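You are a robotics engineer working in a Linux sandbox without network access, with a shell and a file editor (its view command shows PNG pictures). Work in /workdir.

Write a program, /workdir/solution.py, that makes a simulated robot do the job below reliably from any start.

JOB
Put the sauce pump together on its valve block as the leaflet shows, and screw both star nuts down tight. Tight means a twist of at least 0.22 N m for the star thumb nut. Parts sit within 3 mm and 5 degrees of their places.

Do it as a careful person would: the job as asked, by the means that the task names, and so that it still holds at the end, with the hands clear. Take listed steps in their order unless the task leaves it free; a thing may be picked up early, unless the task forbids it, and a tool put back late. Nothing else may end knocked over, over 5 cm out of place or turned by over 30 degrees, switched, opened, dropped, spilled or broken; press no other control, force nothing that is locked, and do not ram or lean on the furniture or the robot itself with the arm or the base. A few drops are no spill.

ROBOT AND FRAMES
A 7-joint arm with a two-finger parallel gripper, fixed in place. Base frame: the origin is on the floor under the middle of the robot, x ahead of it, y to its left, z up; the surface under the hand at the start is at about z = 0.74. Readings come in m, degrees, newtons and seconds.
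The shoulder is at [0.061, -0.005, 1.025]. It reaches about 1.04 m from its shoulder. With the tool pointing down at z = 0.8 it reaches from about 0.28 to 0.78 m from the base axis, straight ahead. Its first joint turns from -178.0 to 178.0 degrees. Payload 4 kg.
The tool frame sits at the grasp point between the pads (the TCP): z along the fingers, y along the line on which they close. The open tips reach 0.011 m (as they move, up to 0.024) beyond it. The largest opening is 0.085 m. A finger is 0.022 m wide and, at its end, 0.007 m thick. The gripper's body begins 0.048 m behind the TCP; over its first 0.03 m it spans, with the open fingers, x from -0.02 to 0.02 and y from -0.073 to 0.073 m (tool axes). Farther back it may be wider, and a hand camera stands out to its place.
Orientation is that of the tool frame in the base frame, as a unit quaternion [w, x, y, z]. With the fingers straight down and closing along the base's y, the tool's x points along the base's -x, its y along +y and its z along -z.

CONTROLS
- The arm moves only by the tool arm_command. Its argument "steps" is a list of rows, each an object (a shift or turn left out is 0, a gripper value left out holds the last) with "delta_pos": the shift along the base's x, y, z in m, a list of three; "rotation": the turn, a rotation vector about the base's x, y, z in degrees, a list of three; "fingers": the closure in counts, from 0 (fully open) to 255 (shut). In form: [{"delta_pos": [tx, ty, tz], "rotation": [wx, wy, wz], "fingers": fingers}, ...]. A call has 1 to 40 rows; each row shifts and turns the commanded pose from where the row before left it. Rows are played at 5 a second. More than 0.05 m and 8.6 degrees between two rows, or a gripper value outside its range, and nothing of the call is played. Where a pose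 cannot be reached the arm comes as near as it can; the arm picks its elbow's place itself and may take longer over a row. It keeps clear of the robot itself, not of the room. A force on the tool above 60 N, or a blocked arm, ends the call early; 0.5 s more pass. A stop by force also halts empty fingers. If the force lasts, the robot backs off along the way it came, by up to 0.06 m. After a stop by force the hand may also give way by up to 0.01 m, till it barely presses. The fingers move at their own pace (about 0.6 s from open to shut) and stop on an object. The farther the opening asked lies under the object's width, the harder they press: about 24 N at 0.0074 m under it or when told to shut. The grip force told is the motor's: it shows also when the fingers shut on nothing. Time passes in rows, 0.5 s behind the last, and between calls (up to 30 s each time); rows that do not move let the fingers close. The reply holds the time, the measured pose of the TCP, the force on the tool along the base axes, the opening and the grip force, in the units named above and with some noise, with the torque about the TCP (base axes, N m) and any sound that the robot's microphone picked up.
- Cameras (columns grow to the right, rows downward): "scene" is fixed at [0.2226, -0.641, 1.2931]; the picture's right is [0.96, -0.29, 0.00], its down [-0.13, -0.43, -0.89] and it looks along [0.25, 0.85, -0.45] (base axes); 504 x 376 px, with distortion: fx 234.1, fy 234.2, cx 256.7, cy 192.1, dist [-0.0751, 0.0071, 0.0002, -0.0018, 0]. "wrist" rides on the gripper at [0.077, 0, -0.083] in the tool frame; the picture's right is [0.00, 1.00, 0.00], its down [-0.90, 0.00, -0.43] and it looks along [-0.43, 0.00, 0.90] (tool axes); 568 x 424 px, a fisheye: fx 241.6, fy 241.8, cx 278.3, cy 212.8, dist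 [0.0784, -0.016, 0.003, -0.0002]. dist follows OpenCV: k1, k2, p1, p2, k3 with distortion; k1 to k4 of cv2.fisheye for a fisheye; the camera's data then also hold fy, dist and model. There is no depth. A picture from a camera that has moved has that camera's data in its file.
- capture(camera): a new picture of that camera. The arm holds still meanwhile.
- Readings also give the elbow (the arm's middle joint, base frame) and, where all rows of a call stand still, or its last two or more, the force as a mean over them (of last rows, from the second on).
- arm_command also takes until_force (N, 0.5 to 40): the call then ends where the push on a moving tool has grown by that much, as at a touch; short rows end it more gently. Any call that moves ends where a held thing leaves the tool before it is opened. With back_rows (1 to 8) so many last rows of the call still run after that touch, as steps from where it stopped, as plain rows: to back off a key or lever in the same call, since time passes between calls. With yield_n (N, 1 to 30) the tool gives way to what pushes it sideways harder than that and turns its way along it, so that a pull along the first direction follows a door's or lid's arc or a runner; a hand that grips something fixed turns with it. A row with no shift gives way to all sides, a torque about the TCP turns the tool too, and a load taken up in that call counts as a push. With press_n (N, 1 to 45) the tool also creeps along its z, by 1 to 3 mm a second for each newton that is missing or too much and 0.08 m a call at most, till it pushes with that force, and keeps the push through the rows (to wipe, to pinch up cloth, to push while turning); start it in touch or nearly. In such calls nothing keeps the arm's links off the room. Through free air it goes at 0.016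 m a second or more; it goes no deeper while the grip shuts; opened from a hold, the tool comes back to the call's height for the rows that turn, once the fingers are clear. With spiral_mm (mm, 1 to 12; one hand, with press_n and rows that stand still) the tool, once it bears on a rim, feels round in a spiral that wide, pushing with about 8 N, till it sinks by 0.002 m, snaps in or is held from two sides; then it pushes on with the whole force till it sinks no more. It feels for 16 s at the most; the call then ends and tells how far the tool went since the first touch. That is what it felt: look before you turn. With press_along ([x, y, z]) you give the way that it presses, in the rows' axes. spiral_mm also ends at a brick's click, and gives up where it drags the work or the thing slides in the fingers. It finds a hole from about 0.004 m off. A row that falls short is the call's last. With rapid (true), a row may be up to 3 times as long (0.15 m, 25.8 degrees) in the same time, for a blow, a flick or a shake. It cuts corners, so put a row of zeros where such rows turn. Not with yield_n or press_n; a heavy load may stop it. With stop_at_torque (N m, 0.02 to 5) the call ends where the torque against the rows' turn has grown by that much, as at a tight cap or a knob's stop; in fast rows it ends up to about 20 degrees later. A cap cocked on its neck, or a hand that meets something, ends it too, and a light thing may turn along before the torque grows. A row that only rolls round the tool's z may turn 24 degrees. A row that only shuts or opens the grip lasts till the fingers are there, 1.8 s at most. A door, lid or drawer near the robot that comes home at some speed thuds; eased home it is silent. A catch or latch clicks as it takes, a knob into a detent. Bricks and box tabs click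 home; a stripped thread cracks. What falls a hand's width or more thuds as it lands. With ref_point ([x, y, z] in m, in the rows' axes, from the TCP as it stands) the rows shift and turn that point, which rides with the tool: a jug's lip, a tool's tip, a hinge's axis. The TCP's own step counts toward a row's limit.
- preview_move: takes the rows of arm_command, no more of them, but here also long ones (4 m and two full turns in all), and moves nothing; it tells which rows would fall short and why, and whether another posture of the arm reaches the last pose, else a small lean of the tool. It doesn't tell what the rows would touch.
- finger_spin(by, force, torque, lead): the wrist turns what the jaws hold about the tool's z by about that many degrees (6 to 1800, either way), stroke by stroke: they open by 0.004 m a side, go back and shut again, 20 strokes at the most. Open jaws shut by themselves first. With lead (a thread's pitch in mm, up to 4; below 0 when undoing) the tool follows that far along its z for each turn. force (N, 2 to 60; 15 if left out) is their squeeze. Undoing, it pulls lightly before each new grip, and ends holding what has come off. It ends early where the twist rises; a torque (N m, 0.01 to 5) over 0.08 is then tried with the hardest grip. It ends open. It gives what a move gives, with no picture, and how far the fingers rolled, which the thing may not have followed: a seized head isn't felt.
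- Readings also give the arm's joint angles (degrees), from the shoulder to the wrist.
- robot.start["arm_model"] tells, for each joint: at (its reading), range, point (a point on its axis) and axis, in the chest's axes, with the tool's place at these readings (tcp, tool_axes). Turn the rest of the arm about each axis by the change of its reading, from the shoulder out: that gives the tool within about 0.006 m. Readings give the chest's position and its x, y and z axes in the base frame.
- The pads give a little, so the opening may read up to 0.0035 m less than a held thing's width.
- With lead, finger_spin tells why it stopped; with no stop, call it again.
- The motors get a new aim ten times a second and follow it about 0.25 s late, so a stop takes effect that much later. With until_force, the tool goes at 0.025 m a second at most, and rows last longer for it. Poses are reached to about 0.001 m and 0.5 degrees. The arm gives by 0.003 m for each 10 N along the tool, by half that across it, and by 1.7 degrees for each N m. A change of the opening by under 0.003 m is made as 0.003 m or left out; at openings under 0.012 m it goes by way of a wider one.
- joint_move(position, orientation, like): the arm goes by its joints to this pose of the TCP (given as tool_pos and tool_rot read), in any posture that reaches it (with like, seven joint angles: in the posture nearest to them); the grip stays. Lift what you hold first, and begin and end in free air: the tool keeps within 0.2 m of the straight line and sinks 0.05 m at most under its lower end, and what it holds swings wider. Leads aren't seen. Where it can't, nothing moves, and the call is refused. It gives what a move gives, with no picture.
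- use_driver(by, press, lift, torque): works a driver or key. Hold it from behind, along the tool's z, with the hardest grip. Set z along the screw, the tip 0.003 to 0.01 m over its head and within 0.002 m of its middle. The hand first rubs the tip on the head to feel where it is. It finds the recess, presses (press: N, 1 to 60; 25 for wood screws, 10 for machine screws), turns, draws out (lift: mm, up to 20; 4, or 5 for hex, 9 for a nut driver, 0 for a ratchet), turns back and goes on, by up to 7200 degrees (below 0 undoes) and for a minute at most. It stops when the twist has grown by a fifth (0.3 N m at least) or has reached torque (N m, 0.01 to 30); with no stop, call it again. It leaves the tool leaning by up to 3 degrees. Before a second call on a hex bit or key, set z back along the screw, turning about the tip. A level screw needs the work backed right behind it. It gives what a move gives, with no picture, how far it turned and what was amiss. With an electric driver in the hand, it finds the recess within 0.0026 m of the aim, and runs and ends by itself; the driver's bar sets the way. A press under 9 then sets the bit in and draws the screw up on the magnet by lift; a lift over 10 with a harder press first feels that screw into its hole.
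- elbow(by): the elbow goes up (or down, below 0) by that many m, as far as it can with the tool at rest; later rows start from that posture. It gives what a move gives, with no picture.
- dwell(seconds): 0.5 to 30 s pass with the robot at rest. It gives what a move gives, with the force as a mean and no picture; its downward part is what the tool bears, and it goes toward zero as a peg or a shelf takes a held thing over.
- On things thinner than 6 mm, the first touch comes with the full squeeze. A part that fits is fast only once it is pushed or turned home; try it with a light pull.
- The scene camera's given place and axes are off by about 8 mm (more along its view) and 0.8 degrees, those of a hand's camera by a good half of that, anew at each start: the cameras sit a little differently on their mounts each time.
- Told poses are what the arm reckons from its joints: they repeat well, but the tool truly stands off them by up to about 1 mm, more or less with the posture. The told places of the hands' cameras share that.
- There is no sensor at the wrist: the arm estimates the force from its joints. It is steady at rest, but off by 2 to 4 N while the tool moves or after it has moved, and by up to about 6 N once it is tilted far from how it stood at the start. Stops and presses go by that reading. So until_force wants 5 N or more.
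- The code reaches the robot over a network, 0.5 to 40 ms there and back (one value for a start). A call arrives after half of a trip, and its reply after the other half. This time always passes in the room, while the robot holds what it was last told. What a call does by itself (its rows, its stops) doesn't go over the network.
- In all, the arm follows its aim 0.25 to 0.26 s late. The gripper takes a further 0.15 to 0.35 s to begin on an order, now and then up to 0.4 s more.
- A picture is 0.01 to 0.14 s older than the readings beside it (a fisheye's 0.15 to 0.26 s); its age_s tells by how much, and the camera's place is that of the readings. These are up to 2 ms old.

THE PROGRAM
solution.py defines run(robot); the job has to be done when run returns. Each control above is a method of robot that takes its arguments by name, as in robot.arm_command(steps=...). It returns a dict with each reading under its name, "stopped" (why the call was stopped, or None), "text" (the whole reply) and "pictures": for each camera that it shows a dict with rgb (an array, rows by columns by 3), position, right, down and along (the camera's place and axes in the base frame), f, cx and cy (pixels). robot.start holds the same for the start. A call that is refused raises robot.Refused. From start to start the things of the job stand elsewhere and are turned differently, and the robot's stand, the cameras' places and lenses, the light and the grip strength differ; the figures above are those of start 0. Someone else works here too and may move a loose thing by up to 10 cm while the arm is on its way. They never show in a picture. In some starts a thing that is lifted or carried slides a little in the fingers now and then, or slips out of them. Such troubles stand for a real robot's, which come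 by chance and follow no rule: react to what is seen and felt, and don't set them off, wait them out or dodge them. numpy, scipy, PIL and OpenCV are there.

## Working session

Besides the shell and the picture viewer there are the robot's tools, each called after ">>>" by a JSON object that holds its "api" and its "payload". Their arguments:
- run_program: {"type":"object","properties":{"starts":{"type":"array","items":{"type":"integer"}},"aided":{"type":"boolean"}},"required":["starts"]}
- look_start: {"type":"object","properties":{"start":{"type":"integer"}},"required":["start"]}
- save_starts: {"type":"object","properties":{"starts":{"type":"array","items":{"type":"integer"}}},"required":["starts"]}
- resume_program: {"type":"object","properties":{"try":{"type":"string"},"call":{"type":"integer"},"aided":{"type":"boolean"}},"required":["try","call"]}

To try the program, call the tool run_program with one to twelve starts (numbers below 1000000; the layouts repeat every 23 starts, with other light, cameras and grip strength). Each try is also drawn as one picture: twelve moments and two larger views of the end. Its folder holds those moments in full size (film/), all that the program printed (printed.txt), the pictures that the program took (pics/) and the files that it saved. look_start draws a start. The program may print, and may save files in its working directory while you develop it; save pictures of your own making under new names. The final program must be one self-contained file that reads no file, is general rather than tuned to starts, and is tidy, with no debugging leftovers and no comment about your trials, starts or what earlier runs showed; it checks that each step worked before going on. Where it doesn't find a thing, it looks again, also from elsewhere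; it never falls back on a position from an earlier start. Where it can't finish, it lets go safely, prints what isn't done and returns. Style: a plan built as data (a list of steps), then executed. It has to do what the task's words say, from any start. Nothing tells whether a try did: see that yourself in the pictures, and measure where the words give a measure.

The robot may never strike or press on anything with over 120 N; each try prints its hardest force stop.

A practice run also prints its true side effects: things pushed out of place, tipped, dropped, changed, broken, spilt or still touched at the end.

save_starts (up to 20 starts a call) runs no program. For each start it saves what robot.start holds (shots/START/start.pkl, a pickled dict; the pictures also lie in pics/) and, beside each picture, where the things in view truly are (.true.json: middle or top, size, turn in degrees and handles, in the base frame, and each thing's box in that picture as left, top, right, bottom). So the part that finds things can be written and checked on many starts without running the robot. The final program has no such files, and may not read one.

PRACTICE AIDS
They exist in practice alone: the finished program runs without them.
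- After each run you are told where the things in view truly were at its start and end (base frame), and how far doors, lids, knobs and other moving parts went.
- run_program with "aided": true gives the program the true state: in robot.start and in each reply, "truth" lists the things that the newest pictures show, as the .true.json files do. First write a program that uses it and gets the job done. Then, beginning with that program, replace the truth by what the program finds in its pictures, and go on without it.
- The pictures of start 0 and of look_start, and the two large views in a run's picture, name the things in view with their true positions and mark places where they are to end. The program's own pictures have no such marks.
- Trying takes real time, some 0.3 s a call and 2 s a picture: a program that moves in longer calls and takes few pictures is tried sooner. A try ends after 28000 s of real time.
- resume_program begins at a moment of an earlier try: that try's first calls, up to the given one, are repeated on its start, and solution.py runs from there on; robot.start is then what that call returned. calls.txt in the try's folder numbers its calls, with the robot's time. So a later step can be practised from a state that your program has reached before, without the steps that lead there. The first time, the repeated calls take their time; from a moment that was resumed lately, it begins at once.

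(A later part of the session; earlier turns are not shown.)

```bash
cd /workdir && cat src/i_job.py
```

```text
# ---------------------------------------------------------------- the work

def note(*words):  # DEV
    if NOW[0]: print('%6.1f' % NOW[0].reply['time_s'], *words)  # DEV
NOW = [None]  # DEV
def mm(v): return (np.asarray(v) * 1000).round(1)  # DEV
def tw(t): return '%.1f %.1f %.1f/%.1f %.1f %.1f |' % (*mm(t[:3]), *np.degrees(t[3:]))  # DEV
def true(kind, pose, R=np.eye(3)):  # DEV
    T = [t for t in getattr(NOW[0], 'truth', None) or [] if t['name'] == kind.name]  # DEV
    if not T: return ''  # DEV
    t = min(T, key=lambda t: np.linalg.norm(t['centre'] - pose.p))  # DEV
    return 'TRUE %.1f %.1f %.1f tilt %s (%.0f)' % (*mm((t['centre'] - pose.p) @ R), t.get('tilt'), angle(pose.axis, Z))  # DEV


class Fitter:
    """Finds, fetches and fits the parts."""

    def __init__(self, robot):
        self.arm = Arm(robot)
        self.scene = self.grasp = None
        self.sweeps, self.failures = 0, []
        NOW[0] = self.arm  # DEV

    def planner(self, part):
        return Planner(self.arm, self.scene, part, self.failures)

    # ---- moving

    def headroom(self):
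        """A function that tells how far the tool, with what it holds, could safely sink from a pose on the way."""
        if not self.scene:
            return lambda pose: pose.p[2] - TABLE - 0.3
        points = np.vstack(hand_points(round(self.arm.opening, 3)))[::2]
        if self.grasp:
            points = np.vstack([points, self.grasp.held.out(self.grasp.kind.shape.specks)])
        relief = self.scene.relief()

        def room(pose):
            placed = pose.out(points)
            return min(relief.gap(placed, 0.025).min() - 0.02, placed[:, 2].min() - TABLE - 0.105)
        return room

    def move(self, poses, opening=None, **options):
        """Runs through the poses and makes sure that a held part is still there; False if stopped early."""
        arrived = self.arm.play(poses, opening, **options)
        if not arrived: note('   stop', 'lag %.1f' % (self.arm.lag() * 1000), (self.arm.stopped or '')[:200], self.arm.reply['ft_force'])  # DEV
        if self.grasp and (self.arm.opening < self.grasp.width - 7 * MM or 'left the tool' in (self.arm.stopped or '')):
            self.lose_part()
        return arrived

    def lose_part(self):
        part, self.grasp = self.grasp.part, None
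        self.scene.forget(part)
        raise Trouble(f'the {part.kind.name} left the fingers')

    def travel(self, goal, opening=None):
        """Goes over everything to the goal and comes to rest there."""
        arm, headroom = self.arm, self.headroom()
        if self.move(arm.route(goal, headroom) + [goal] * 2, opening):
            return
        if arm.stopped and 'force' in arm.stopped:
            raise Trouble('the hand met something on its way')
        start, end = (arm.chain.within_reach(Pose([*pose.p[:2], TABLE + 0.37], pose.R)) for pose in (arm.pose, goal))
        note('   repose', arm.joints, arm.chain.inverse([goal])[0][0].round())  # DEV
        self.move(between(arm.aim, start))
        arm.repose(end)
        if not self.move(arm.route(goal, headroom) + [goal] * 2):
            self.failures.append(goal)
            raise Trouble('the arm did not reach its goal')

    def lower(self, goal, past=0.0):
        """Goes slowly to the goal and so far past it, or to a touch; tells how far above the goal the tool is."""
        arm = self.arm
        target = goal.nudged(arm.trim()).shifted(-past * Z)
        for _ in range(5):
            before = arm.pose.p[2]
            arrived = self.move(between(arm.aim, target, 4 * MM), until_force=6)
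            if arrived or min(arm.pose.p[2] - goal.p[2], before - arm.pose.p[2]) < 1.5 * MM:
                break
        return arm.pose.p[2] - goal.p[2]

    def let_go(self, opening):
        """Opens the fingers, gradually on a springy part, and lifts them over its top."""
        grasp, self.grasp = self.grasp, None
        grasp.part.in_hand = False
        self.scene.map_ground()
        for gape in () if grasp.kind.squeeze else grasp.width + np.array([4, 8, 12]) * MM:
            self.arm.grip(gape)
        self.arm.grip(opening)
        self.rise((self.arm.pose @ grasp.held).out(grasp.kind.shape.specks)[:, 2].max() + 0.02)

    def rise(self, height):
        """Lifts the hand straight up until the fingertips are at that height."""
        lowest = self.arm.aim.out(hand_points(round(self.arm.opening, 3))[0])[:, 2].min()
        goal = self.arm.aim.shifted(max(height - lowest, 0) * Z)
        poses = [self.arm.chain.within_reach(pose) for pose in between(self.arm.aim, goal, 0.02)]
        self.move(poses + poses[-1:] * 2)

    # ---- looking

    def look(self, pose, opening=None):
        self.travel(pose, opening)
        return self.arm.picture()

    def vantage(self, pose):
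        """The pose, raised and tilted as needed for a look from there."""
        return self.arm.chain.within_reach(pose.shifted(max(-self.headroom()(pose), 0) * Z))

    def look_down(self, place, side):
        """A picture from above the place, with the camera so many degrees round from the far side."""
        chain = self.arm.chain
        out = chain.outward(place)
        over = chain.shoulder + out * np.clip((place - chain.shoulder) @ out, 0.27, 0.85)
        return self.look(self.vantage(Pose([*over[:2], TABLE], pointing_down(heading(out) + side))), Arm.WIDEST)

    def sweep(self):
        """Pictures of the whole table from two arcs round the shoulder, each time from other places."""
        chain, stations, shift = self.arm.chain, [], (0, 1, -1)[self.sweeps % 3]
        self.sweeps += 1
        for arc, (radius, side, lean, pitch) in enumerate([(0.68, 90, 15, 20), (0.38, -90, 0, 30)]):
            for bearing in np.arange(-120, 121, pitch) + shift * pitch / 3:
                out = turn(Z, bearing) @ X
                R = turn(np.cross(out, Z), lean) @ pointing_down(bearing + side + 35 * shift)
                stations.append((arc, bearing, Pose([*(chain.shoulder + radius * out)[:2], TABLE + 0.3], R)))
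        views, last = [self.arm.picture()], (0, -180)
        table = np.float32(self.scene.outline if self.scene else [self.arm.pose.p[:2]])
        while True:
            green = cv2.erode(np.uint8(views[-1].tints['green'] > 0.5), np.ones((5, 5)))
            seen = views[-1].onto(np.argwhere(green[::4, ::4])[:, ::-1] * 4, TABLE)[:, :2]
            table = cv2.convexHull(np.float32(np.vstack([table, seen[np.linalg.norm(seen, axis=1) < 1.1]])))[:, 0]
            due = [station for station in stations if cv2.pointPolygonTest(table, station[2].p[:2].tolist(), True) > -0.06]
            if not due:
                return views
            last = min(due, key=lambda station: (station[0] != last[0], abs(station[1] - last[1])))
            stations.remove(last)
            views.append(self.look(last[2], Arm.WIDEST))

    def survey(self):
        """Finds everything on the table afresh, and takes a closer look at what is doubtful."""
        views = self.sweep()
        if self.scene:
            self.scene.parts = self.scene.built
            self.scene.find_fixtures(views)
        else:
            self.scene = Scene(views, self.arm.mount)
            block = self.scene.block.pose
            out = heading(self.arm.chain.outward(block.p))
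            close = [self.look(Pose(block.out(np.array([x, 0, 0.19])), pointing_down(out + side)))
                     for x, side in ((-0.03, -120), (0.03, -40), (-0.03, 40), (0.03, 120))]
            note('before', tw(self.arm.mount.error.twist_from(Pose())), mm(block.p), heading(block.R[:, 0]))  # DEV
            self.scene.calibrate(views + close)
            views += close
            note('after ', tw(self.arm.mount.error.twist_from(Pose())), mm(self.scene.block.pose.p), heading(self.scene.block.pose.R[:, 0]))  # DEV
        self.scene.complete(views)
        note('survey', ' '.join('%s %.2f' % (p.kind.name.split()[-1], p.score) for p in self.scene.loose()))  # DEV
        for part in self.scene.loose():
            if part.score < 0.5 and part in self.scene.parts:
                self.look_round(part.pose.p)

    def look_round(self, place):
        """Looks at a place from three sides and brings the list of the parts there up to date."""
        scene, first = self.scene, math.copysign(100, -self.arm.joints[6])
        views = [self.look_down(place, side) for side in (first, 0, -first)]
        for part in scene.loose(near=place):
            found = scene.shows(part, views)
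            if found and found.score < 0.45:
                scene.forget(part)
            elif found and found.score > part.score:
                part.pose, part.score, part.views = found.pose, found.score, found.views
        scene.complete(views, place)
        note('round', mm(place), ' '.join('%s %.2f tilt %.0f' % (p.kind.name.split()[-1], p.score, angle(p.pose.axis, Z)) for p in scene.loose(near=place)), 'lacking', scene.lacking())  # DEV

    def watch(self, part, view):
        """Updates the part from a new view; Trouble if it or a neighbour is no longer where it was."""
        for other in self.scene.loose(near=part.pose.p, within=0.15):
            found = self.scene.shows(other, [view])
            if found and (other is part or found.score < 0.4): note('   watch', other.kind.name, other is part, '%.2f (%.2f)' % (found.score, other.score), tw(found.pose.twist_from(other.pose)), true(other.kind, found.pose))  # DEV
            if found and found.score < (0.5 if other is part else 0.25) * other.score:
                self.scene.forget(other)
                raise Trouble(f'the {other.kind.name} is no longer where it was', other.pose.p)
            if found and other is part:
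                part.pose, part.views = found.pose, found.views

    # ---- fetching

    def choose(self, kind, seat):
        """The best grasp of any loose part of the kind; failing that, of a part that is in the way of one."""
        parts, grasps = sorted(self.scene.loose([kind]), key=lambda part: not part.standing), []
        for part in parts:
            if part.standing or not grasps:
                grasps += filter(None, [self.planner(part).grasp(seat)])
        for part in parts if not grasps else ():
            neighbours = [other for other in self.scene.loose(near=part.pose.p, within=0.07) if other is not part]
            for other in sorted(neighbours, key=lambda other: np.linalg.norm(other.skin - part.pose.p, axis=1).min()):
                grasps = grasps or list(filter(None, [self.planner(other).grasp(None)]))
        if not grasps:
            for part in parts:
                self.scene.forget(part)
            raise Trouble(f'no {kind.name} was found that the hand could take', parts[0].pose.p if parts else None)
        return min(grasps, key=lambda grasp: grasp.cost)

    def close_in(self, grasp, seat):
        """Brings the hand just above the part while watching it; gives the grasp as planned from there."""
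        arm, part = self.arm, grasp.part
        stand = self.vantage(grasp.tool.shifted(-0.1 * grasp.tool.axis))
        for _ in range(5):
            note('grasp', part.kind.name, mm(part.pose.p), 'tilt %.0f cost %.1f slant %.0f grip %d open %.0f' % (angle(part.pose.axis, Z), grasp.cost, angle(grasp.tool.axis, -Z), part.kind.grips.index(grasp.grip), grasp.opening * 1000))  # DEV
            self.watch(part, self.look(stand, grasp.opening))
            grasp = self.planner(part).grasp(seat)
            if not grasp:
                raise Trouble(f'there is no room to take the {part.kind.name}', part.pose.p)
            lowest = grasp.tool.out(hand_points(round(grasp.opening, 3))[0])[:, 2].min()
            stand = grasp.tool.shifted(max(part.skin[:, 2].max() + 0.012 - lowest, 0.03) * Z)
            if np.linalg.norm(stand.p - arm.aim.p) < 8 * MM and np.linalg.norm(stand.twist_from(arm.aim)[3:]) < 0.3:
                self.move(between(arm.aim, stand), grasp.opening)
                return grasp
        raise Trouble(f'the {part.kind.name} did not stay in place', part.pose.p)

    def take(self, grasp):
        """Comes down round the part, closes on it, sees how it sits between the pads and lifts it."""
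        arm, kind, part = self.arm, grasp.kind, grasp.part
        self.failures.append(grasp.tool)
        if self.lower(grasp.tool, grasp.grip.sink * MM) > 2.8 * MM:
            raise Trouble(f'the fingers met something on the way to the {kind.name}', part.pose.p)
        arm.grip(grasp.width - kind.squeeze * MM)
        note('   closed %.1f' % (arm.opening * 1000), arm.squeeze, 'off', tw(arm.pose.twist_from(grasp.tool)))  # DEV
        if not -7 * MM < arm.opening - grasp.width < 5.5 * MM:
            self.scene.forget(part)
            raise Trouble(f'the fingers did not close on the {kind.name}', part.pose.p)
        view = arm.picture()
        seen = grasp.at(view.tool @ grasp.held.shifted(view.tool.into(grasp.tool.p) * [1, 0, 1]))
        prior = latitude((1, 0.5, 0.25), (kind.roll, 0.5, 5 if kind is NUT else 0.5), view.tool.R)
        fit([seen], [prior], [view], (2, 1.5, 1, 1), [self.scene.block])
        note('   taken %.2f' % agreement(seen, [view])[0][0], tw((view.tool.inverse() @ seen.pose).twist_from(grasp.held)), true(kind, seen.pose, view.tool.R))  # DEV
        grasp.held, part.in_hand, self.grasp = view.tool.inverse() @ seen.pose, True, grasp
        lifted = arm.aim.shifted(0.03 * Z)
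        self.move(between(arm.aim, lifted, 0.01) + [lifted] * 2)
        self.check_hold(arm.picture())
        self.failures.pop()

    def check_hold(self, view):
        """Follows the part if it has slid or turned between the pads; tells whether it has by much."""
        grasp, tool, others = self.grasp, view.tool, [self.scene.block] + self.scene.built
        start, down = tool @ grasp.held, unit(tool.R[2] * [-1, 0, -1])
        falling = tool.R @ np.stack([np.cross(Y, down), Y, down], 1)
        found = []
        for tilts, sideways, leeway in (((0,), (0,), 0.3), (range(-48, 49, 4), range(-12, 13, 2), 3)):
            steps = np.array([(x, 0, z) for x in sideways for z in range(-8, 21)]) * MM
            tries = []
            for tilt in (0,) if grasp.kind is BALL else tilts:
                pose = tool @ Pose(0.015 * Z, turn(Y, tilt)) @ Pose(-0.015 * Z) @ grasp.held
                odds = abs(tilt) / 160 + np.abs(steps) @ [10, 0, 8]
                scores = agreement(grasp.at(pose), [view], others, steps @ falling.T)[0] - odds
                tries.append((scores.max(), odds[scores.argmax()], pose.shifted(falling @ steps[scores.argmax()])))
            _, odds, pose = max(tries, key=lambda entry: entry[0])
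            seen, prior = grasp.at(pose), latitude((leeway / 3, 0.1, 1), (grasp.kind.roll, leeway, 0.3), falling)
            fit([seen], [prior], [view], (2, 1.5, 1, 1), others)
            self.scene.judge(seen, [view], others)
            found.append((seen.score - odds - 0.04 * leeway, seen))
        note('   hold', *['%.2f %s' % (t.score, tw((tool.inverse() @ t.pose).twist_from(grasp.held))) for _, t in found], 'AB'[int(found[1][0] > found[0][0])], true(grasp.kind, start, tool.R))  # DEV
        seen = max(found, key=lambda entry: entry[0])[1]
        held = tool.inverse() @ seen.pose
        in_view = agreement(grasp.at(start), [view], others)[1] > 150
        if not grasp.kind.squeeze and in_view and (seen.score < 0.3 or held.p[2] > tip_depth(grasp.width) + 2 * MM):
            self.lose_part()
        if seen.score < 0.3:
            return False
        grasp.held = Pose(held.p, FLIP) if grasp.kind is BALL else held
        return np.abs(seen.pose.out(grasp.kind.shape.specks) - start.out(grasp.kind.shape.specks)).max() > 3 * MM

    # ---- putting down and putting in

    def set_aside(self):
        """Sets the held part down on a bare place, upright if the hand can."""
        grasp, part = self.grasp, self.grasp.part
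        for _ in range(3):
            placing = self.planner(part).riddance(grasp)
            if not placing.goal:
                raise Trouble(f'there is no place to set the {part.kind.name} down')
            note('aside', part.kind.name, mm(placing.goal.p), 'tilt %.0f drop %.1f' % (angle(placing.goal.axis, Z), placing.drop * 1000))  # DEV
            if not self.check_hold(self.look(placing.goal.shifted((0.035 + placing.drop) * Z) @ grasp.held.inverse())):
                break
        tool = placing.goal @ grasp.held.inverse()
        self.move(between(self.arm.aim, tool.shifted((0.015 + placing.drop) * Z)))
        left = self.lower(tool, 3 * MM)
        note('   down', tw(self.arm.pose.twist_from(tool)))  # DEV
        part.pose, part.views = placing.goal, ()
        self.let_go(grasp.opening)
        if abs(placing.goal.axis[2]) < 0.99 or left > 4 * MM:
            self.scene.forget(part)
            self.look_round(part.pose.p)

    def locate_seat(self, x, goal, view):
        """The goal, corrected by where this view shows the block or the cylinder that a piston goes into."""
        scene, held = self.scene, self.grasp.at(view.tool @ self.grasp.held)
        block, others = Thing(BLOCK, scene.block.pose), [held] + scene.things[1:]
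        fit([block], [latitude((0.5, 0.5, 0.5), (0.1, 0.1, 0.1))], [view], (1.5, 1, 1), others)
        note('   block', tw(block.pose.twist_from(scene.block.pose)), '%.2f %.0f' % (agreement(block, [view], others)[0][0], agreement(block, [view], others)[1]))  # DEV
        seen = block.pose @ scene.block.pose.inverse() @ goal
        if held.kind is PISTON:
            cylinder = Thing(CYLINDER, scene.seated(CYLINDER, x).pose)
            fit([cylinder], [latitude((0.4, 0.4, 0.2), (0.1, 0.1, 0.1))], [view], (1.5, 1, 1), [held, block])
            note('   mate', mm(cylinder.pose.p - goal.p))  # DEV
            seen.p[:2] = cylinder.pose.out(0.035 * Z)[:2]
        return Pose(seen.p, turn(Z, math.degrees(seen.twist_from(goal)[5])) @ goal.R)

    def push_home(self, tool):
        """Lowers the held part until the tool is at that pose, feeling round if it catches; tells whether it got there."""
        arm, kind = self.arm, self.grasp.kind
        self.move(between(arm.aim, tool.shifted((kind.lead_in + 15) * MM * Z)))
        for height in (9, 3) if kind.lead_in else ():
            self.move(between(arm.aim, tool.nudged(arm.trim()).shifted((kind.lead_in + height) * MM * Z), 3 * MM))
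        left = self.lower(tool, kind.press * MM)
        note('   left', tw(arm.pose.twist_from(tool)), arm.reply['ft_force'], arm.reply['wrist_torque'])  # DEV
        for _ in range(2):
            if left > 2.5 * MM and kind.lead_in:
                self.move([arm.aim] * 2, press_n=8, press_along=[0, 0, -1], spiral_mm=3)
                note('   spiral', tw(arm.pose.twist_from(tool)), arm.stopped)  # DEV
                arm.aim = arm.pose
                left = self.lower(Pose([*arm.aim.p[:2], tool.p[2]], arm.aim.R), kind.press * MM)
                note('   left %.1f' % (left * 1000))  # DEV
        return left < (2.5 if kind.lead_in else 5) * MM

    def put_in(self, x):
        """Takes the held part to its seat; False if it is held too badly for that or won't go in."""
        grasp, kind, part = self.grasp, self.grasp.kind, self.grasp.part
        seat = self.scene.seat(kind, x)
        for _ in range(4):
            placing = self.planner(part).seating(grasp, seat)
            if not placing.goal:
                return False
            over = (placing.drop + (kind.lead_in + 15) * MM) * Z
            aside = -0.08 * self.arm.chain.outward(seat.p) if kind is YOKE else 0
            note('seat', kind.name, 'cost %.1f drop %.1f' % (placing.cost, placing.drop * 1000))  # DEV
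            view = self.look(placing.goal.shifted(over + aside) @ grasp.held.inverse())
            if self.check_hold(view):
                continue
            tool = self.locate_seat(x, placing.goal, view).shifted(placing.drop * Z) @ grasp.held.inverse()
            if self.push_home(tool):
                part.pose, part.views, part.seat = placing.goal, (), x
                return True
            self.failures.append(tool)
            self.move(between(self.arm.aim, self.arm.aim.shifted(0.012 * Z)))
        return False

    def tamp(self, ring):
        """Pushes a ring that lies askew down into its bore with the fingertips."""
        opening = 14 * MM
        top = ring.pose.p + (ring.kind.shape.solids[0].top + tip_depth(opening)) * Z
        tool = Pose(top, pointing_down(heading(self.arm.aim.R[:, 0])))
        self.move(between(self.arm.aim, tool.shifted(0.025 * Z), 0.02), opening)
        left = self.lower(tool, 2 * MM)
        note('   tamped %.1f' % (left * 1000))  # DEV
        self.rise(ring.pose.p[2] + 0.03)
        self.arm.grip(0.05)

    def confirm(self, part):
        """Checks by a picture, if need be from other sides too, that the part sits in its place; gives it as seen."""
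        seen = self.scene.sighting(part, [self.arm.picture()])
        if part.kind is RING and 0.15 < seen.score < RING.sure:
            self.tamp(part)
            seen = self.scene.sighting(part, [self.arm.picture()])
        for side in (-80, 80):
            if seen.score < part.kind.sure:
                seen = self.scene.sighting(part, [self.look_down(part.pose.p, side)])
        if seen.score < part.kind.sure:
            self.scene.forget(part)
            raise Trouble(f'the {part.kind.name} is not in its place', part.pose.p)
        return seen

    def fit_part(self, kind, x):
        """Brings one part of the kind to its seat, x mm along the block."""
        scene = self.scene
        for _ in range(7):
            if scene.seated(kind, x):
                return
            if not self.grasp:
                grasp = self.choose(kind, scene.seat(kind, x))
                self.take(self.close_in(grasp, scene.seat(kind, x) if grasp.kind is kind else None))
            part = self.grasp.part
            if part.kind is not kind or not self.put_in(x):
                self.set_aside()
            elif kind is NUT:
                self.spin(part, 720)
            else:
                self.let_go(self.grasp.release)
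                seen = self.confirm(part)
                if kind is CYLINDER:
                    part.pose = Pose([*seen.pose.out(0.035 * Z)[:2], part.pose.p[2]], part.pose.R)
        raise Trouble(f'the {kind.name} would not go into its place')

    # ---- screwing

    def spin(self, nut, degrees, force=15):
        """Turns the nut on by that much or till it is tight, then sees that it is there; tells whether it is tight."""
        arm, grip, tight = self.arm, NUT.grips[0], False
        reach = tip_depth(grip.width * MM) + (grip.point[2] - grip.depth) * MM
        while degrees > 10 and not tight:
            if not self.grasp:
                if np.linalg.norm((arm.aim.p - nut.pose.p)[:2]) > 4 * MM or not 0.04 < arm.opening < 0.06:
                    self.rise(nut.pose.p[2] + 0.025)
                    side = heading(arm.chain.outward(nut.pose.p)) - 60
                    self.travel(Pose(nut.pose.p + 0.055 * Z, pointing_down(side)), 0.048)
                if self.lower(Pose(nut.pose.p + reach * Z, pointing_down(heading(arm.aim.R[:, 0])))) > 4 * MM:
                    raise Trouble('the fingers did not get round the nut')
            self.grasp, nut.in_hand = None, False
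            arm.call('finger_spin', by=min(degrees, 1800), force=force, torque=TIGHT, lead=PITCH)
            arm.aim, rolled, tight = arm.pose, arm.reply['fingers rolled'], 'torque asked' in (arm.stopped or '')
            degrees -= max(rolled, 100)
            nut.pose.p[2] = max(nut.pose.p[2] - rolled / 360 * PITCH * MM, TABLE + NUT_DOWN * MM)
            note('   spin', rolled, arm.stopped, mm(arm.pose.p - nut.pose.p - reach * Z), arm.joints[6], 'open %.0f' % (arm.opening * 1000))  # DEV
        self.rise(nut.pose.p[2] + 0.03)
        height = self.confirm(nut).pose.p[2]
        if height > nut.pose.p[2] + 3 * MM:
            nut.pose.p[2] = height
        self.scene.map_ground()
        return tight

    def gap_under(self, x):
        """How many mm the nut on that stud still is above the yoke; it is put on first if it is not there."""
        self.fit_part(NUT, x)
        return (self.scene.seated(NUT, x).pose.p[2] - TABLE) / MM - NUT_DOWN

    def run_down(self, x):
        """Screws the nut on till it almost bears: tightened alone, it would tip the yoke."""
        for _ in range(3):
            gap = self.gap_under(x)
            if gap < 1.4 or self.spin(self.scene.seated(NUT, x), 360 * (gap - 0.7) / PITCH):
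                return
        raise Trouble('the nut did not go down its stud')

    def tighten(self, x):
        """Twists the nut on that stud tight."""
        self.run_down(x)
        if not self.spin(self.scene.seated(NUT, x), 1500, 40):
            raise Trouble('the nut did not get tight')
        if self.gap_under(x) > 3:
            raise Trouble('the nut is tight, but not down on the yoke')

    # ---- after a trouble, and at the end

    def recover(self, place):
        """Lifts an empty hand clear, and finds again what has gone from its place."""
        arm, scene = self.arm, self.scene
        if self.grasp or not scene:
            return
        place = arm.pose.p if place is None else place
        arm.grip(min(arm.opening + 0.012, Arm.WIDEST))
        self.rise(TABLE + 0.11)
        self.look_round(place)
        if scene.lacking() and 0.03 < np.linalg.norm((place - scene.block.pose.p)[:2]) < 0.3:
            self.look_round(scene.block.pose.p)
        if scene.lacking():
            self.survey()

    def stand_clear(self):
        """Sets down whatever is held, and lifts the hand clear of everything."""
        if self.grasp:
            self.set_aside()
        self.rise(TABLE + 0.25)


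@dataclass
class Step:
    what: str
    action: callable
    arguments: tuple = ()


SURVEY = Step('find the block and the parts', Fitter.survey)
STAND_CLEAR = Step('take the hand clear', Fitter.stand_clear)
PLAN = [
    SURVEY,
    *(Step(f'fit the {kind.name} at {x} mm along the block', Fitter.fit_part, (kind, x))
      for kind in LEAFLET_ORDER for x in kind.places),
    *(Step(f'screw down the nut at {x} mm', Fitter.run_down, (x,)) for x in STUDS[::-1]),
    *(Step(f'tighten the nut at {x} mm', Fitter.tighten, (x,)) for x in STUDS * 2),
    STAND_CLEAR,
]


def carry_out(fitter, step, attempts=8):
    """Does the step, trying again after troubles; tells whether it is done."""
    place = None
    for attempt in range(attempts):
        try:
            if attempt:
                fitter.recover(place)
            step.action(fitter, *step.arguments)
            return True
        except Trouble as trouble:
            print(f'{step.what}: {trouble}')
            place = trouble.place
    return False


def run(robot):
    fitter = Fitter(robot)
    for number, step in enumerate(PLAN):
        if not carry_out(fitter, step):
            print('Not done:', '; '.join(left.what for left in PLAN[number:] if left is not STAND_CLEAR))
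            carry_out(fitter, STAND_CLEAR, 2)
            return
    print('The pump is put together and both nuts are tight.')
```

```bash
cd /workdir && cat src/f_scene.py src/g_arm.py
```

```text
# ---------------------------------------------------------------- what stands on the table

class Relief:
    """A map of how high the given things reach over the table."""

    def __init__(self, grid, things, base=None):
        self.grid, self.wide = grid, {}
        heights = np.full(grid.shape, TABLE, np.float32) if base is None else base.heights.copy()
        for skin in (thing.skin for thing in things):
            np.maximum.at(heights, grid.cells(skin), skin[:, 2])
        self.heights = cv2.morphologyEx(heights, cv2.MORPH_CLOSE, np.ones((3, 3)))

    def gap(self, points, margin=0.0):
        """How far the points are above everything within the margin round them."""
        if margin not in self.wide:
            size = 2 * round(abs(margin) / self.grid.cell) + 1
            spread_by = cv2.dilate if margin > 0 else cv2.erode
            form = cv2.MORPH_ELLIPSE if size < 20 else cv2.MORPH_RECT
            self.wide[margin] = spread_by(self.heights, cv2.getStructuringElement(form, (size, size)))
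        return points[..., 2] - self.wide[margin][self.grid.cells(points)]

    def lowered(self, places, points):
        """The places, at the heights where points that ride with them come to rest."""
        return places - Z * self.gap(places[:, None] + points, -2 * MM).min(1)[:, None]


class Scene:
    """The table, its fixtures and the parts, as last seen."""

    def __init__(self, views, mount):
        self.mount, self.block, self.parts = mount, None, []
        coarse = Grid((-1.2, -1.2), (1.3, 1.3), 0.01)
        green = cv2.morphologyEx(np.uint8(tinted(views, 'green', coarse.points(0)) > 0.5), cv2.MORPH_OPEN, None)
        if green.sum() < 1500:
            raise Trouble('the table was not found')
        self.outline = cv2.boxPoints(cv2.minAreaRect(np.float32(coarse.points(0)[green > 0, :2])))
        low, high = self.outline.min(0), self.outline.max(0)
        self.plan, self.fine = Grid(low - 0.03, high + 0.03, 4 * MM), Grid(low - 0.3, high + 0.3, 2 * MM)
        self.find_fixtures(views)

    def on_table(self, points, margin=0.0):
        corners = self.outline - self.outline.mean(0)
        sides = (corners + np.roll(corners, 1, 0)) / 2
        beyond = (points[..., :2] - self.outline.mean(0)) @ unit(sides).T - np.linalg.norm(sides, axis=1)
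        return beyond.max(-1) < -margin

    def find_fixtures(self, views):
        """Finds the boards, the block and the leaflet, and from them how the camera sits."""
        places, mount = self.plan.points(0), None if self.block else self.mount
        inner = self.on_table(places, 0.06)
        boards = [match_from_above(kind, views, self.plan, inner) for kind in (SEAL_BOARD, PISTON_BOARD)]
        fit(boards, [FLAT] * 2, views, (16, 16, 12, 9, 6, 4), mount=mount)
        found = [match_from_above(kind, views, self.plan, inner) for kind in (BLOCK, SEAL_BOARD, PISTON_BOARD)]
        fit(found, [FLAT] * 3, views, (6, 4, 3, 2, 2), found, mount)
        covered = cv2.erode(np.uint8(tinted(views, 'green', places) < 0.3), np.ones((19, 19))) > 0
        unexplained = covered & (Relief(self.fine, found).gap(places + MM * Z, 0.02) > 0)
        leaflet = match_from_above(LEAFLET, views, self.plan, unexplained & self.on_table(places, 0.03))
        fit([leaflet], [FLAT], views, (8, 5, 3), found)
        if agreement(found[0], views, self.parts)[0][0] < 0.5 and not self.block:
            raise Trouble('the valve block was not found')
        self.block = self.block or found[0]
        self.fixtures = [self.block, *found[1:], leaflet]
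        self.map_ground()

    def calibrate(self, views):
        """Settles the camera's mount and the block's place, given close views of the block as well."""
        fit(self.fixtures[:3], [FLAT] * 3, views, (2, 1.5, 1, 1), self.things, self.mount)
        self.map_ground()

    def map_ground(self):
        self.ground = Relief(self.fine, self.fixtures + self.built)

    @property
    def built(self):
        return [part for part in self.parts if part.seat is not None]

    @property
    def things(self):
        return self.fixtures + [part for part in self.parts if not part.in_hand]

    def loose(self, kinds=PARTS, near=None, within=0.16):
        return [part for part in self.parts if part.kind in kinds and part.seat is None and not part.in_hand
                and (near is None or np.linalg.norm((part.pose.p - near)[:2]) < within + part.shape.reach)]

    def lacking(self, kinds=PARTS):
        return sum(len(kind.places) for kind in kinds) - sum(part.kind in kinds for part in self.parts)

    def seat(self, kind, x):
        return self.block.pose @ Pose(np.array([x, 0, kind.seat]) * MM)

    def seated(self, kind, x):
        return next((part for part in self.parts if part.kind is kind and part.seat == x), None)

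    def forget(self, part):
        self.parts.remove(part)
        self.map_ground()

    def relief(self, without=None):
        return Relief(self.fine, [part for part in self.loose() if part is not without], self.ground)

    def judge(self, part, views, others):
        """Scores the part by its outline and its colour."""
        edges = agreement(part, views, others)[0]
        body = part.pose.out(part.shape.core)
        views = nearest_views(views, body.mean(0), 9, self.fixtures) or views
        in_sight = average(views, [view.clear for view in views], body).sum()
        part.score = edges[0] * ramp(tinted(views, part.kind.tint, body).sum() / (in_sight + 0.1), 0.1, 0.5)

    def refine(self, part, views, others, reaches=(4, 3, 2, 1.5)):
        """Fits the part's pose, and lays it flat on what is under it if the pictures allow that."""
        fit([part], [LOOSE], views, reaches, others)
        self.judge(part, views, others)
        upright = Z * np.sign(part.pose.axis[2] + 0.1) if part.kind is not BALL else part.pose.axis
        level = swing(part.pose.axis, upright) @ part.pose.R
        sink = self.ground.lowered(part.pose.p[None], part.shape.skin @ level.T)[0, 2] - part.pose.p[2]
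        if part.shape.reach * np.linalg.norm(part.pose.axis - upright) < 4.5 * MM and abs(sink) < 7 * MM:
            sight = unit(sum(unit(part.pose.p - view.pose.p) * view.scale(part.pose.p)**2 for view in views))
            flat = Thing(part.kind, Pose(part.pose.p + sight * sink / sight[2], level))
            fit([flat], [FLAT], views, (2.5, 2, 1.5), others)
            self.judge(flat, views, others)
            if flat.score > part.score - (0.15 if abs(sink) < 3 * MM else 0.04):
                part.pose, part.score = flat.pose, flat.score

    def shows(self, part, views):
        """The part where the views show it within a few mm of its last place, or None if they show too little."""
        shifts = Grid((-5 * MM, -5 * MM), (5 * MM, 5 * MM), MM).points(-TABLE).reshape(-1, 3)
        others = [thing for thing in self.things if thing is not part]
        scores, seen = agreement(part, views, others, shifts)
        if seen < 40 or not nearest_views(views, part.pose.p, 1):
            return None
        found = Thing(part.kind, part.pose.shifted(shifts[scores.argmax()]))
        found.views = nearest_views([*part.views, *views], found.pose.p + 5 * MM * Z, 4, [self.block]) or views
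        self.refine(found, found.views, others, (3, 2, 1.5))
        self.judge(found, views, others)
        return found

    def sighting(self, part, views):
        """The part as the views show it in or next to its seat."""
        others = [thing for thing in self.things if thing is not part]
        seen = Thing(part.kind, part.pose)
        if part.kind is NUT:
            tries = [Thing(NUT, part.pose @ Pose(lift * MM * Z, turn(Z, spin)))
                     for spin in range(0, 60, 6) for lift in (0, 3, 6)]
            seen = max(tries, key=lambda nut: agreement(nut, views, others)[0][0])
        leeway = ((0.2, 0.2, 3), (0.2, 0.2, 5)) if part.kind is NUT else ((1.5, 1.5, 0.3), (0.3, 0.3, 0.5))
        fit([seen], [latitude(*leeway)], views, (2.5, 2, 1.5, 1), others)
        if part.kind is PISTON:
            seen.score = agreement(seen, views, others)[0][0]
        else:
            self.judge(seen, views, others)
        note('   sighting %.2f %.0f' % (seen.score, agreement(seen, views, others)[1]), tw(seen.pose.twist_from(part.pose)), true(part.kind, part.pose))  # DEV
        return seen

    def search(self, kind, cue, seed, views):
        """The part of this kind that best explains the pictures round the seed."""
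        shape = kind.shape
        shifts = Grid((-1, -1), (1, 1), 0.25).points(-TABLE).reshape(-1, 3) * (0.008 + shape.reach / 10)
        nearby = [thing for thing in self.things
                  if np.linalg.norm(thing.pose.p - seed) < 0.1 + shape.reach + thing.shape.reach]
        found = []
        for tilt in cue.tilts:
            tries = []
            for yaw in np.arange(0, 360 if tilt % 180 else kind.repeat or 1, math.degrees(6 * MM / shape.reach)):
                R = turn(Z, yaw) @ turn(Y, tilt)
                places = self.ground.lowered(seed + shifts - R[:, 2] * cue.along * MM, shape.specks @ R.T)
                tries.append((R, places, tinted(views, kind.tint, places[:, None] + shape.core @ R.T).mean(1)))
            least = max(colour.max() for _, _, colour in tries) - 0.12
            best = []
            for R, places, colour in tries:
                if colour.max() >= least:
                    middle = np.median(places, 0)
                    score = colour + agreement(Thing(kind, Pose(middle, R)), views, (), places - middle)[0]
                    best.append(Thing(kind, Pose(places[score.argmax()], R), score.max()))
            found.append(max(best, key=lambda part: part.score))
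            found[-1].views = views
            self.refine(found[-1], views, nearby)
        return max(found, key=lambda part: part.score)

    def find(self, kind, views, count, near=None):
        """Up to count parts of the kind that aren't on the list yet, anywhere or near a place."""
        places, relief = self.plan.points(0), self.relief()
        allowed = self.on_table(places) & (np.linalg.norm(places[..., :2], axis=2) < 1.05)
        if near is not None:
            allowed &= np.linalg.norm((places - near)[..., :2], axis=2) < 0.17
            on_block = np.all(np.abs(self.block.pose.into(places)[..., :2]) < BLOCK.shape.solids[0].high[:2], 2)
            places[on_block, 2] -= self.ground.gap(places[on_block], 8 * MM) + 4 * MM
        seeds = []
        for cue in kind.cues:
            shown = np.float32(allowed & (relief.gap(places + 0.022 * Z, 4 * MM) > 0))
            for tint, heights in cue.tints.items():
                shown[allowed] *= np.mean([tinted(views, tint, places[allowed] + h * MM * Z) for h in heights], 0)
            shown = blur(shown, (3 * MM if kind is PISTON else 0.6 * kind.shape.reach) / self.plan.cell)
            peaks = places[self.plan.cells(self.plan.peaks(shown, 0.015, 0.05)[:cue.tries])]
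            seeds += [(rank, cue, seed) for rank, seed in enumerate(peaks)]
        found, least = [], 0.3 if near is None else 0.45
        for _, cue, seed in sorted(seeds, key=lambda entry: entry[0] / entry[1].tries):
            if sum(part.score > 0.6 for part in found) >= count:
                break
            showing = nearest_views(views, seed + 0.025 * Z, 5, self.fixtures)
            if len(showing) < min(2, len(views)):
                continue
            part = self.search(kind, cue, seed, showing)
            if part.score > least and (relief.gap(part.pose.out(part.shape.core)) < -MM).mean() < 0.4:
                twins = [other for other in found if np.linalg.norm(other.pose.p - part.pose.p) < 0.02]
                found = [other for other in found if other not in twins]
                found.append(max(twins + [part], key=lambda part: part.score))
        return sorted(found, key=lambda part: -part.score)[:count]

    def complete(self, views, near=None):
        """Adds to the list what the views show of the parts that it lacks, be they loose or fallen into a seat."""
        empty = [(kind, x) for kind in LEAFLET_ORDER for x in kind.places if not self.seated(kind, x)]
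        for kind, x in empty if near is not None else ():
            part = Thing(kind, self.seat(kind, x), seat=x)
            if kind is empty[0][0] and self.lacking([kind]) and np.linalg.norm((part.pose.p - near)[:2]) < 0.13:
                if self.sighting(part, views).score > max(kind.sure, 0.5):
                    self.parts.append(part)
                    self.map_ground()
        for kind in PARTS:
            if self.lacking([kind]):
                self.parts += self.find(kind, views, self.lacking([kind]), near)


# ---------------------------------------------------------------- the arm

class Chain:
    """Forward and inverse kinematics from the robot's own arm model."""

    def __init__(self, start):
        model = start['arm_model']
        chest, frame = np.array(start['chest position']), np.array(start['chest axes'])
        self.at, self.limits = np.array(model['at']), np.array(model['range'])
        self.points = chest + np.array(model['point']) @ frame
        self.axes = unit(np.array(model['axis']) @ frame)
        self.tool = Pose(chest + np.array(model['tcp']) @ frame,
                         Rotation.from_matrix((np.array(model['tool_axes']) @ frame).T).as_matrix())
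        self.shoulder = np.array([*self.points[0, :2], self.points[1, 2]])
        self.upper = np.linalg.norm(self.points[3] - self.points[1])
        self.fore = np.linalg.norm(self.points[5] - self.points[3])
        self.hand = np.linalg.norm(self.tool.p - self.points[5])

    def forward(self, q):
        """Tool positions and rotations, joint points and joint axes for rows of joint angles."""
        R, t = np.tile(np.eye(3), (len(q), 1, 1)), np.zeros((len(q), 3))
        points, axes = [], []
        for j in range(7):
            points.append(R @ self.points[j] + t)
            axes.append(R @ self.axes[j])
            K = np.cross(np.eye(3), self.axes[j])
            a = np.radians(q[:, j] - self.at[j])[:, None, None]
            R = R @ (np.eye(3) + np.sin(a) * K + (1 - np.cos(a)) * (K @ K))
            t = points[-1] - R @ self.points[j]
        return R @ self.tool.p + t, R @ self.tool.R, np.stack(points, 1), np.stack(axes, 1)

    def span(self, bend):
        return math.sqrt(self.upper**2 + self.fore**2 + 2 * self.upper * self.fore * math.cos(math.radians(bend)))

    def inverse(self, poses):
        """Elbow-up joint angles for the poses, and how many degrees each stays off the joint limits."""
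        p, R = np.array([pose.p for pose in poses]), np.array([pose.R for pose in poses])
        wrist = p - self.hand * R[:, :, 2] - self.shoulder
        cosine = ((wrist * wrist).sum(1) - self.upper**2 - self.fore**2) / (2 * self.upper * self.fore)
        bend = np.arccos(np.clip(cosine, -1, 1))
        q = np.zeros((len(p), 7))
        q[:, 0] = np.arctan2(wrist[:, 1], wrist[:, 0])
        q[:, 1] = (np.arctan2(np.hypot(wrist[:, 0], wrist[:, 1]), wrist[:, 2])
                   - np.arctan2(self.fore * np.sin(bend), self.upper + self.fore * np.cos(bend)))
        q[:, 3] = bend
        _, straight, _, axes = self.forward(np.degrees(q))
        frame = np.stack([np.cross(axes[:, 4], axes[:, 5]), axes[:, 5], -axes[:, 4]], 2)
        rest = frame.transpose(0, 2, 1) @ R @ straight.transpose(0, 2, 1) @ frame
        q[:, 4] = -np.arctan2(rest[:, 1, 2], rest[:, 0, 2])
        q[:, 5] = np.arccos(np.clip(rest[:, 2, 2], -1, 1))
        q[:, 6] = -np.arctan2(rest[:, 2, 1], -rest[:, 2, 0])
        q = np.degrees(q)
        room = np.minimum(q - self.limits[:, 0], self.limits[:, 1] - q)
        room[:, 3] = np.minimum(room[:, 3] + 4, q[:, 3] - 10)
        room[:, 5] = np.minimum(room[:, 5], q[:, 5] - 8)
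        return q, room.min(1)

    def within_reach(self, pose):
        """The pose, leaning towards the shoulder as far as the arm needs to take it."""
        for _ in range(70):
            if np.linalg.norm(pose.p - self.hand * pose.axis - self.shoulder) < self.span(22):
                break
            pose = Pose(pose.p, turn(np.cross(pose.axis, pose.p - self.shoulder), 1) @ pose.R)
        return pose

    def outward(self, point):
        return unit((point - self.shoulder) * [1, 1, 0])


def between(a, b, shift=0.045, degrees=8.0):
    """Poses from a (left out) to b, in steps no longer than given."""
    twist = b.twist_from(a)
    n = max(1, math.ceil(np.linalg.norm(twist[:3]) / shift),
            math.ceil(math.degrees(np.linalg.norm(twist[3:])) / degrees))
    return [a.nudged(twist * k / n) for k in range(1, n + 1)]


def pointing_down(side):
    """The tool's rotation with the fingers down and the camera towards `side` (a heading in degrees)."""
    return turn(Z, side) @ np.diag([1.0, -1.0, -1.0])


class Arm:
    """Sends moves and keeps the commanded pose (`aim`) and the newest readings."""

    WIDEST = 0.0853

    def __init__(self, robot):
        self.robot, self.chain = robot, Chain(robot.start)
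        self.read(robot.start)
        self.aim = self.pose
        self.mount = Mount(self.pose.inverse() @ told_pose(robot.start['pictures']['wrist']))

    def read(self, reply):
        w, x, y, z = reply['tool_rot']
        self.pose = Pose(reply['tool_pos'], Rotation.from_quat([x, y, z, w]).as_matrix())
        self.joints = np.array(reply['joint angles'], float)
        self.opening, self.squeeze = reply['opening'], reply['grip_force']
        self.stopped, self.reply = reply['stopped'], reply

    def call(self, control, **arguments):
        try:
            self.read(getattr(self.robot, control)(**arguments))
        except self.robot.Refused as refusal:
            raise Trouble(f'{control} was refused: {refusal}')

    def counts(self, opening):
        return int(np.clip(round(255 * (1 - opening / self.WIDEST)), 0, 255))

    def play(self, poses, opening=None, **options):
        """Runs through the poses, one row each; tells whether it got to the last."""
        for first in range(0, len(poses), 40):
            path = [self.aim] + poses[first:first + 40]
            twists = [b.twist_from(a) for a, b in zip(path, path[1:])]
            rows = [{'delta_pos': t[:3].round(6).tolist(), 'rotation': np.degrees(t[3:]).round(4).tolist()}
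                    for t in twists]
            if opening is not None and first == 0:
                rows[0]['fingers'] = self.counts(opening)
            self.call('arm_command', steps=rows, **options)
            self.aim = path[-1]
            if self.stopped or self.lag() > 8 * MM:
                way = unit(path[-1].p - path[0].p)
                straight = self.stopped and "on the row's line" in self.stopped and 'until_force' in options
                self.aim = self.aim.shifted(way * (way @ (self.pose.p - self.aim.p))) if straight else self.pose
                return False
        return True

    def lag(self):
        twist = self.pose.twist_from(self.aim)
        return np.linalg.norm(twist[:3]) + 0.1 * np.linalg.norm(twist[3:])

    def grip(self, opening):
        self.play([self.aim], opening)

    def trim(self):
        """What has to be added to a commanded pose for the tool to stand there."""
        twist = self.aim.twist_from(self.pose)
        return np.r_[np.clip(twist[:3], -4 * MM, 4 * MM), np.clip(twist[3:], -0.015, 0.015)]

    def repose(self, goal):
        """Goes to the goal by the joints, into the elbow-up posture."""
        x, y, z, w = Rotation.from_matrix(goal.R).as_quat().tolist()
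        self.call('joint_move', position=goal.p.tolist(), orientation=[w, x, y, z],
                  like=np.clip(self.chain.inverse([goal])[0][0], *self.chain.limits.T).tolist())
        self.aim = self.pose if self.stopped else goal
        return not self.stopped

    def route(self, goal, headroom):
        """Rows up, across as the joints would go, and down to the goal; headroom tells how far a pose could sink."""
        ends = np.array([self.joints, self.chain.inverse([goal])[0][0]])
        share = np.linspace(0, 1, 61)[:, None]
        p, R, _, _ = self.chain.forward(ends[0] + share * (ends[1] - ends[0]))
        first, last = self.aim.twist_from(Pose(p[0], R[0])), goal.twist_from(Pose(p[-1], R[-1]))
        across = [Pose(*pair).nudged((1 - s) * first + s * last) for *pair, s in zip(p, R, share[:, 0])]
        level = max(pose.p[2] - headroom(pose) for pose in across[::2])
        heights = np.linspace(max(level, self.aim.p[2]), max(level, goal.p[2]), len(across))
        across = [Pose([*pose.p[:2], z], pose.R) for pose, z in zip(across, heights)]
        fine = between(self.aim, across[0], 0.01) + across + between(across[-1], goal, 0.01)
        fine = [self.aim] + [self.chain.within_reach(pose) for pose in fine[:-1]] + [goal]
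        rows = [self.aim]
        for corner, beyond in zip(fine[1:], fine[2:] + [None]):
            bends = beyond is None or len(between(rows[-1], beyond)) > 1
            if bends or np.linalg.norm(np.cross(corner.p - rows[-1].p, unit(beyond.p - rows[-1].p))) > 3 * MM:
                rows += between(rows[-1], corner)
        return rows[1:]

    def picture(self):
        reply = self.robot.capture(camera='wrist')
        self.truth = reply.get('truth')  # DEV
        return View(reply['pictures']['wrist'], self.mount, self.pose, self.opening)
```

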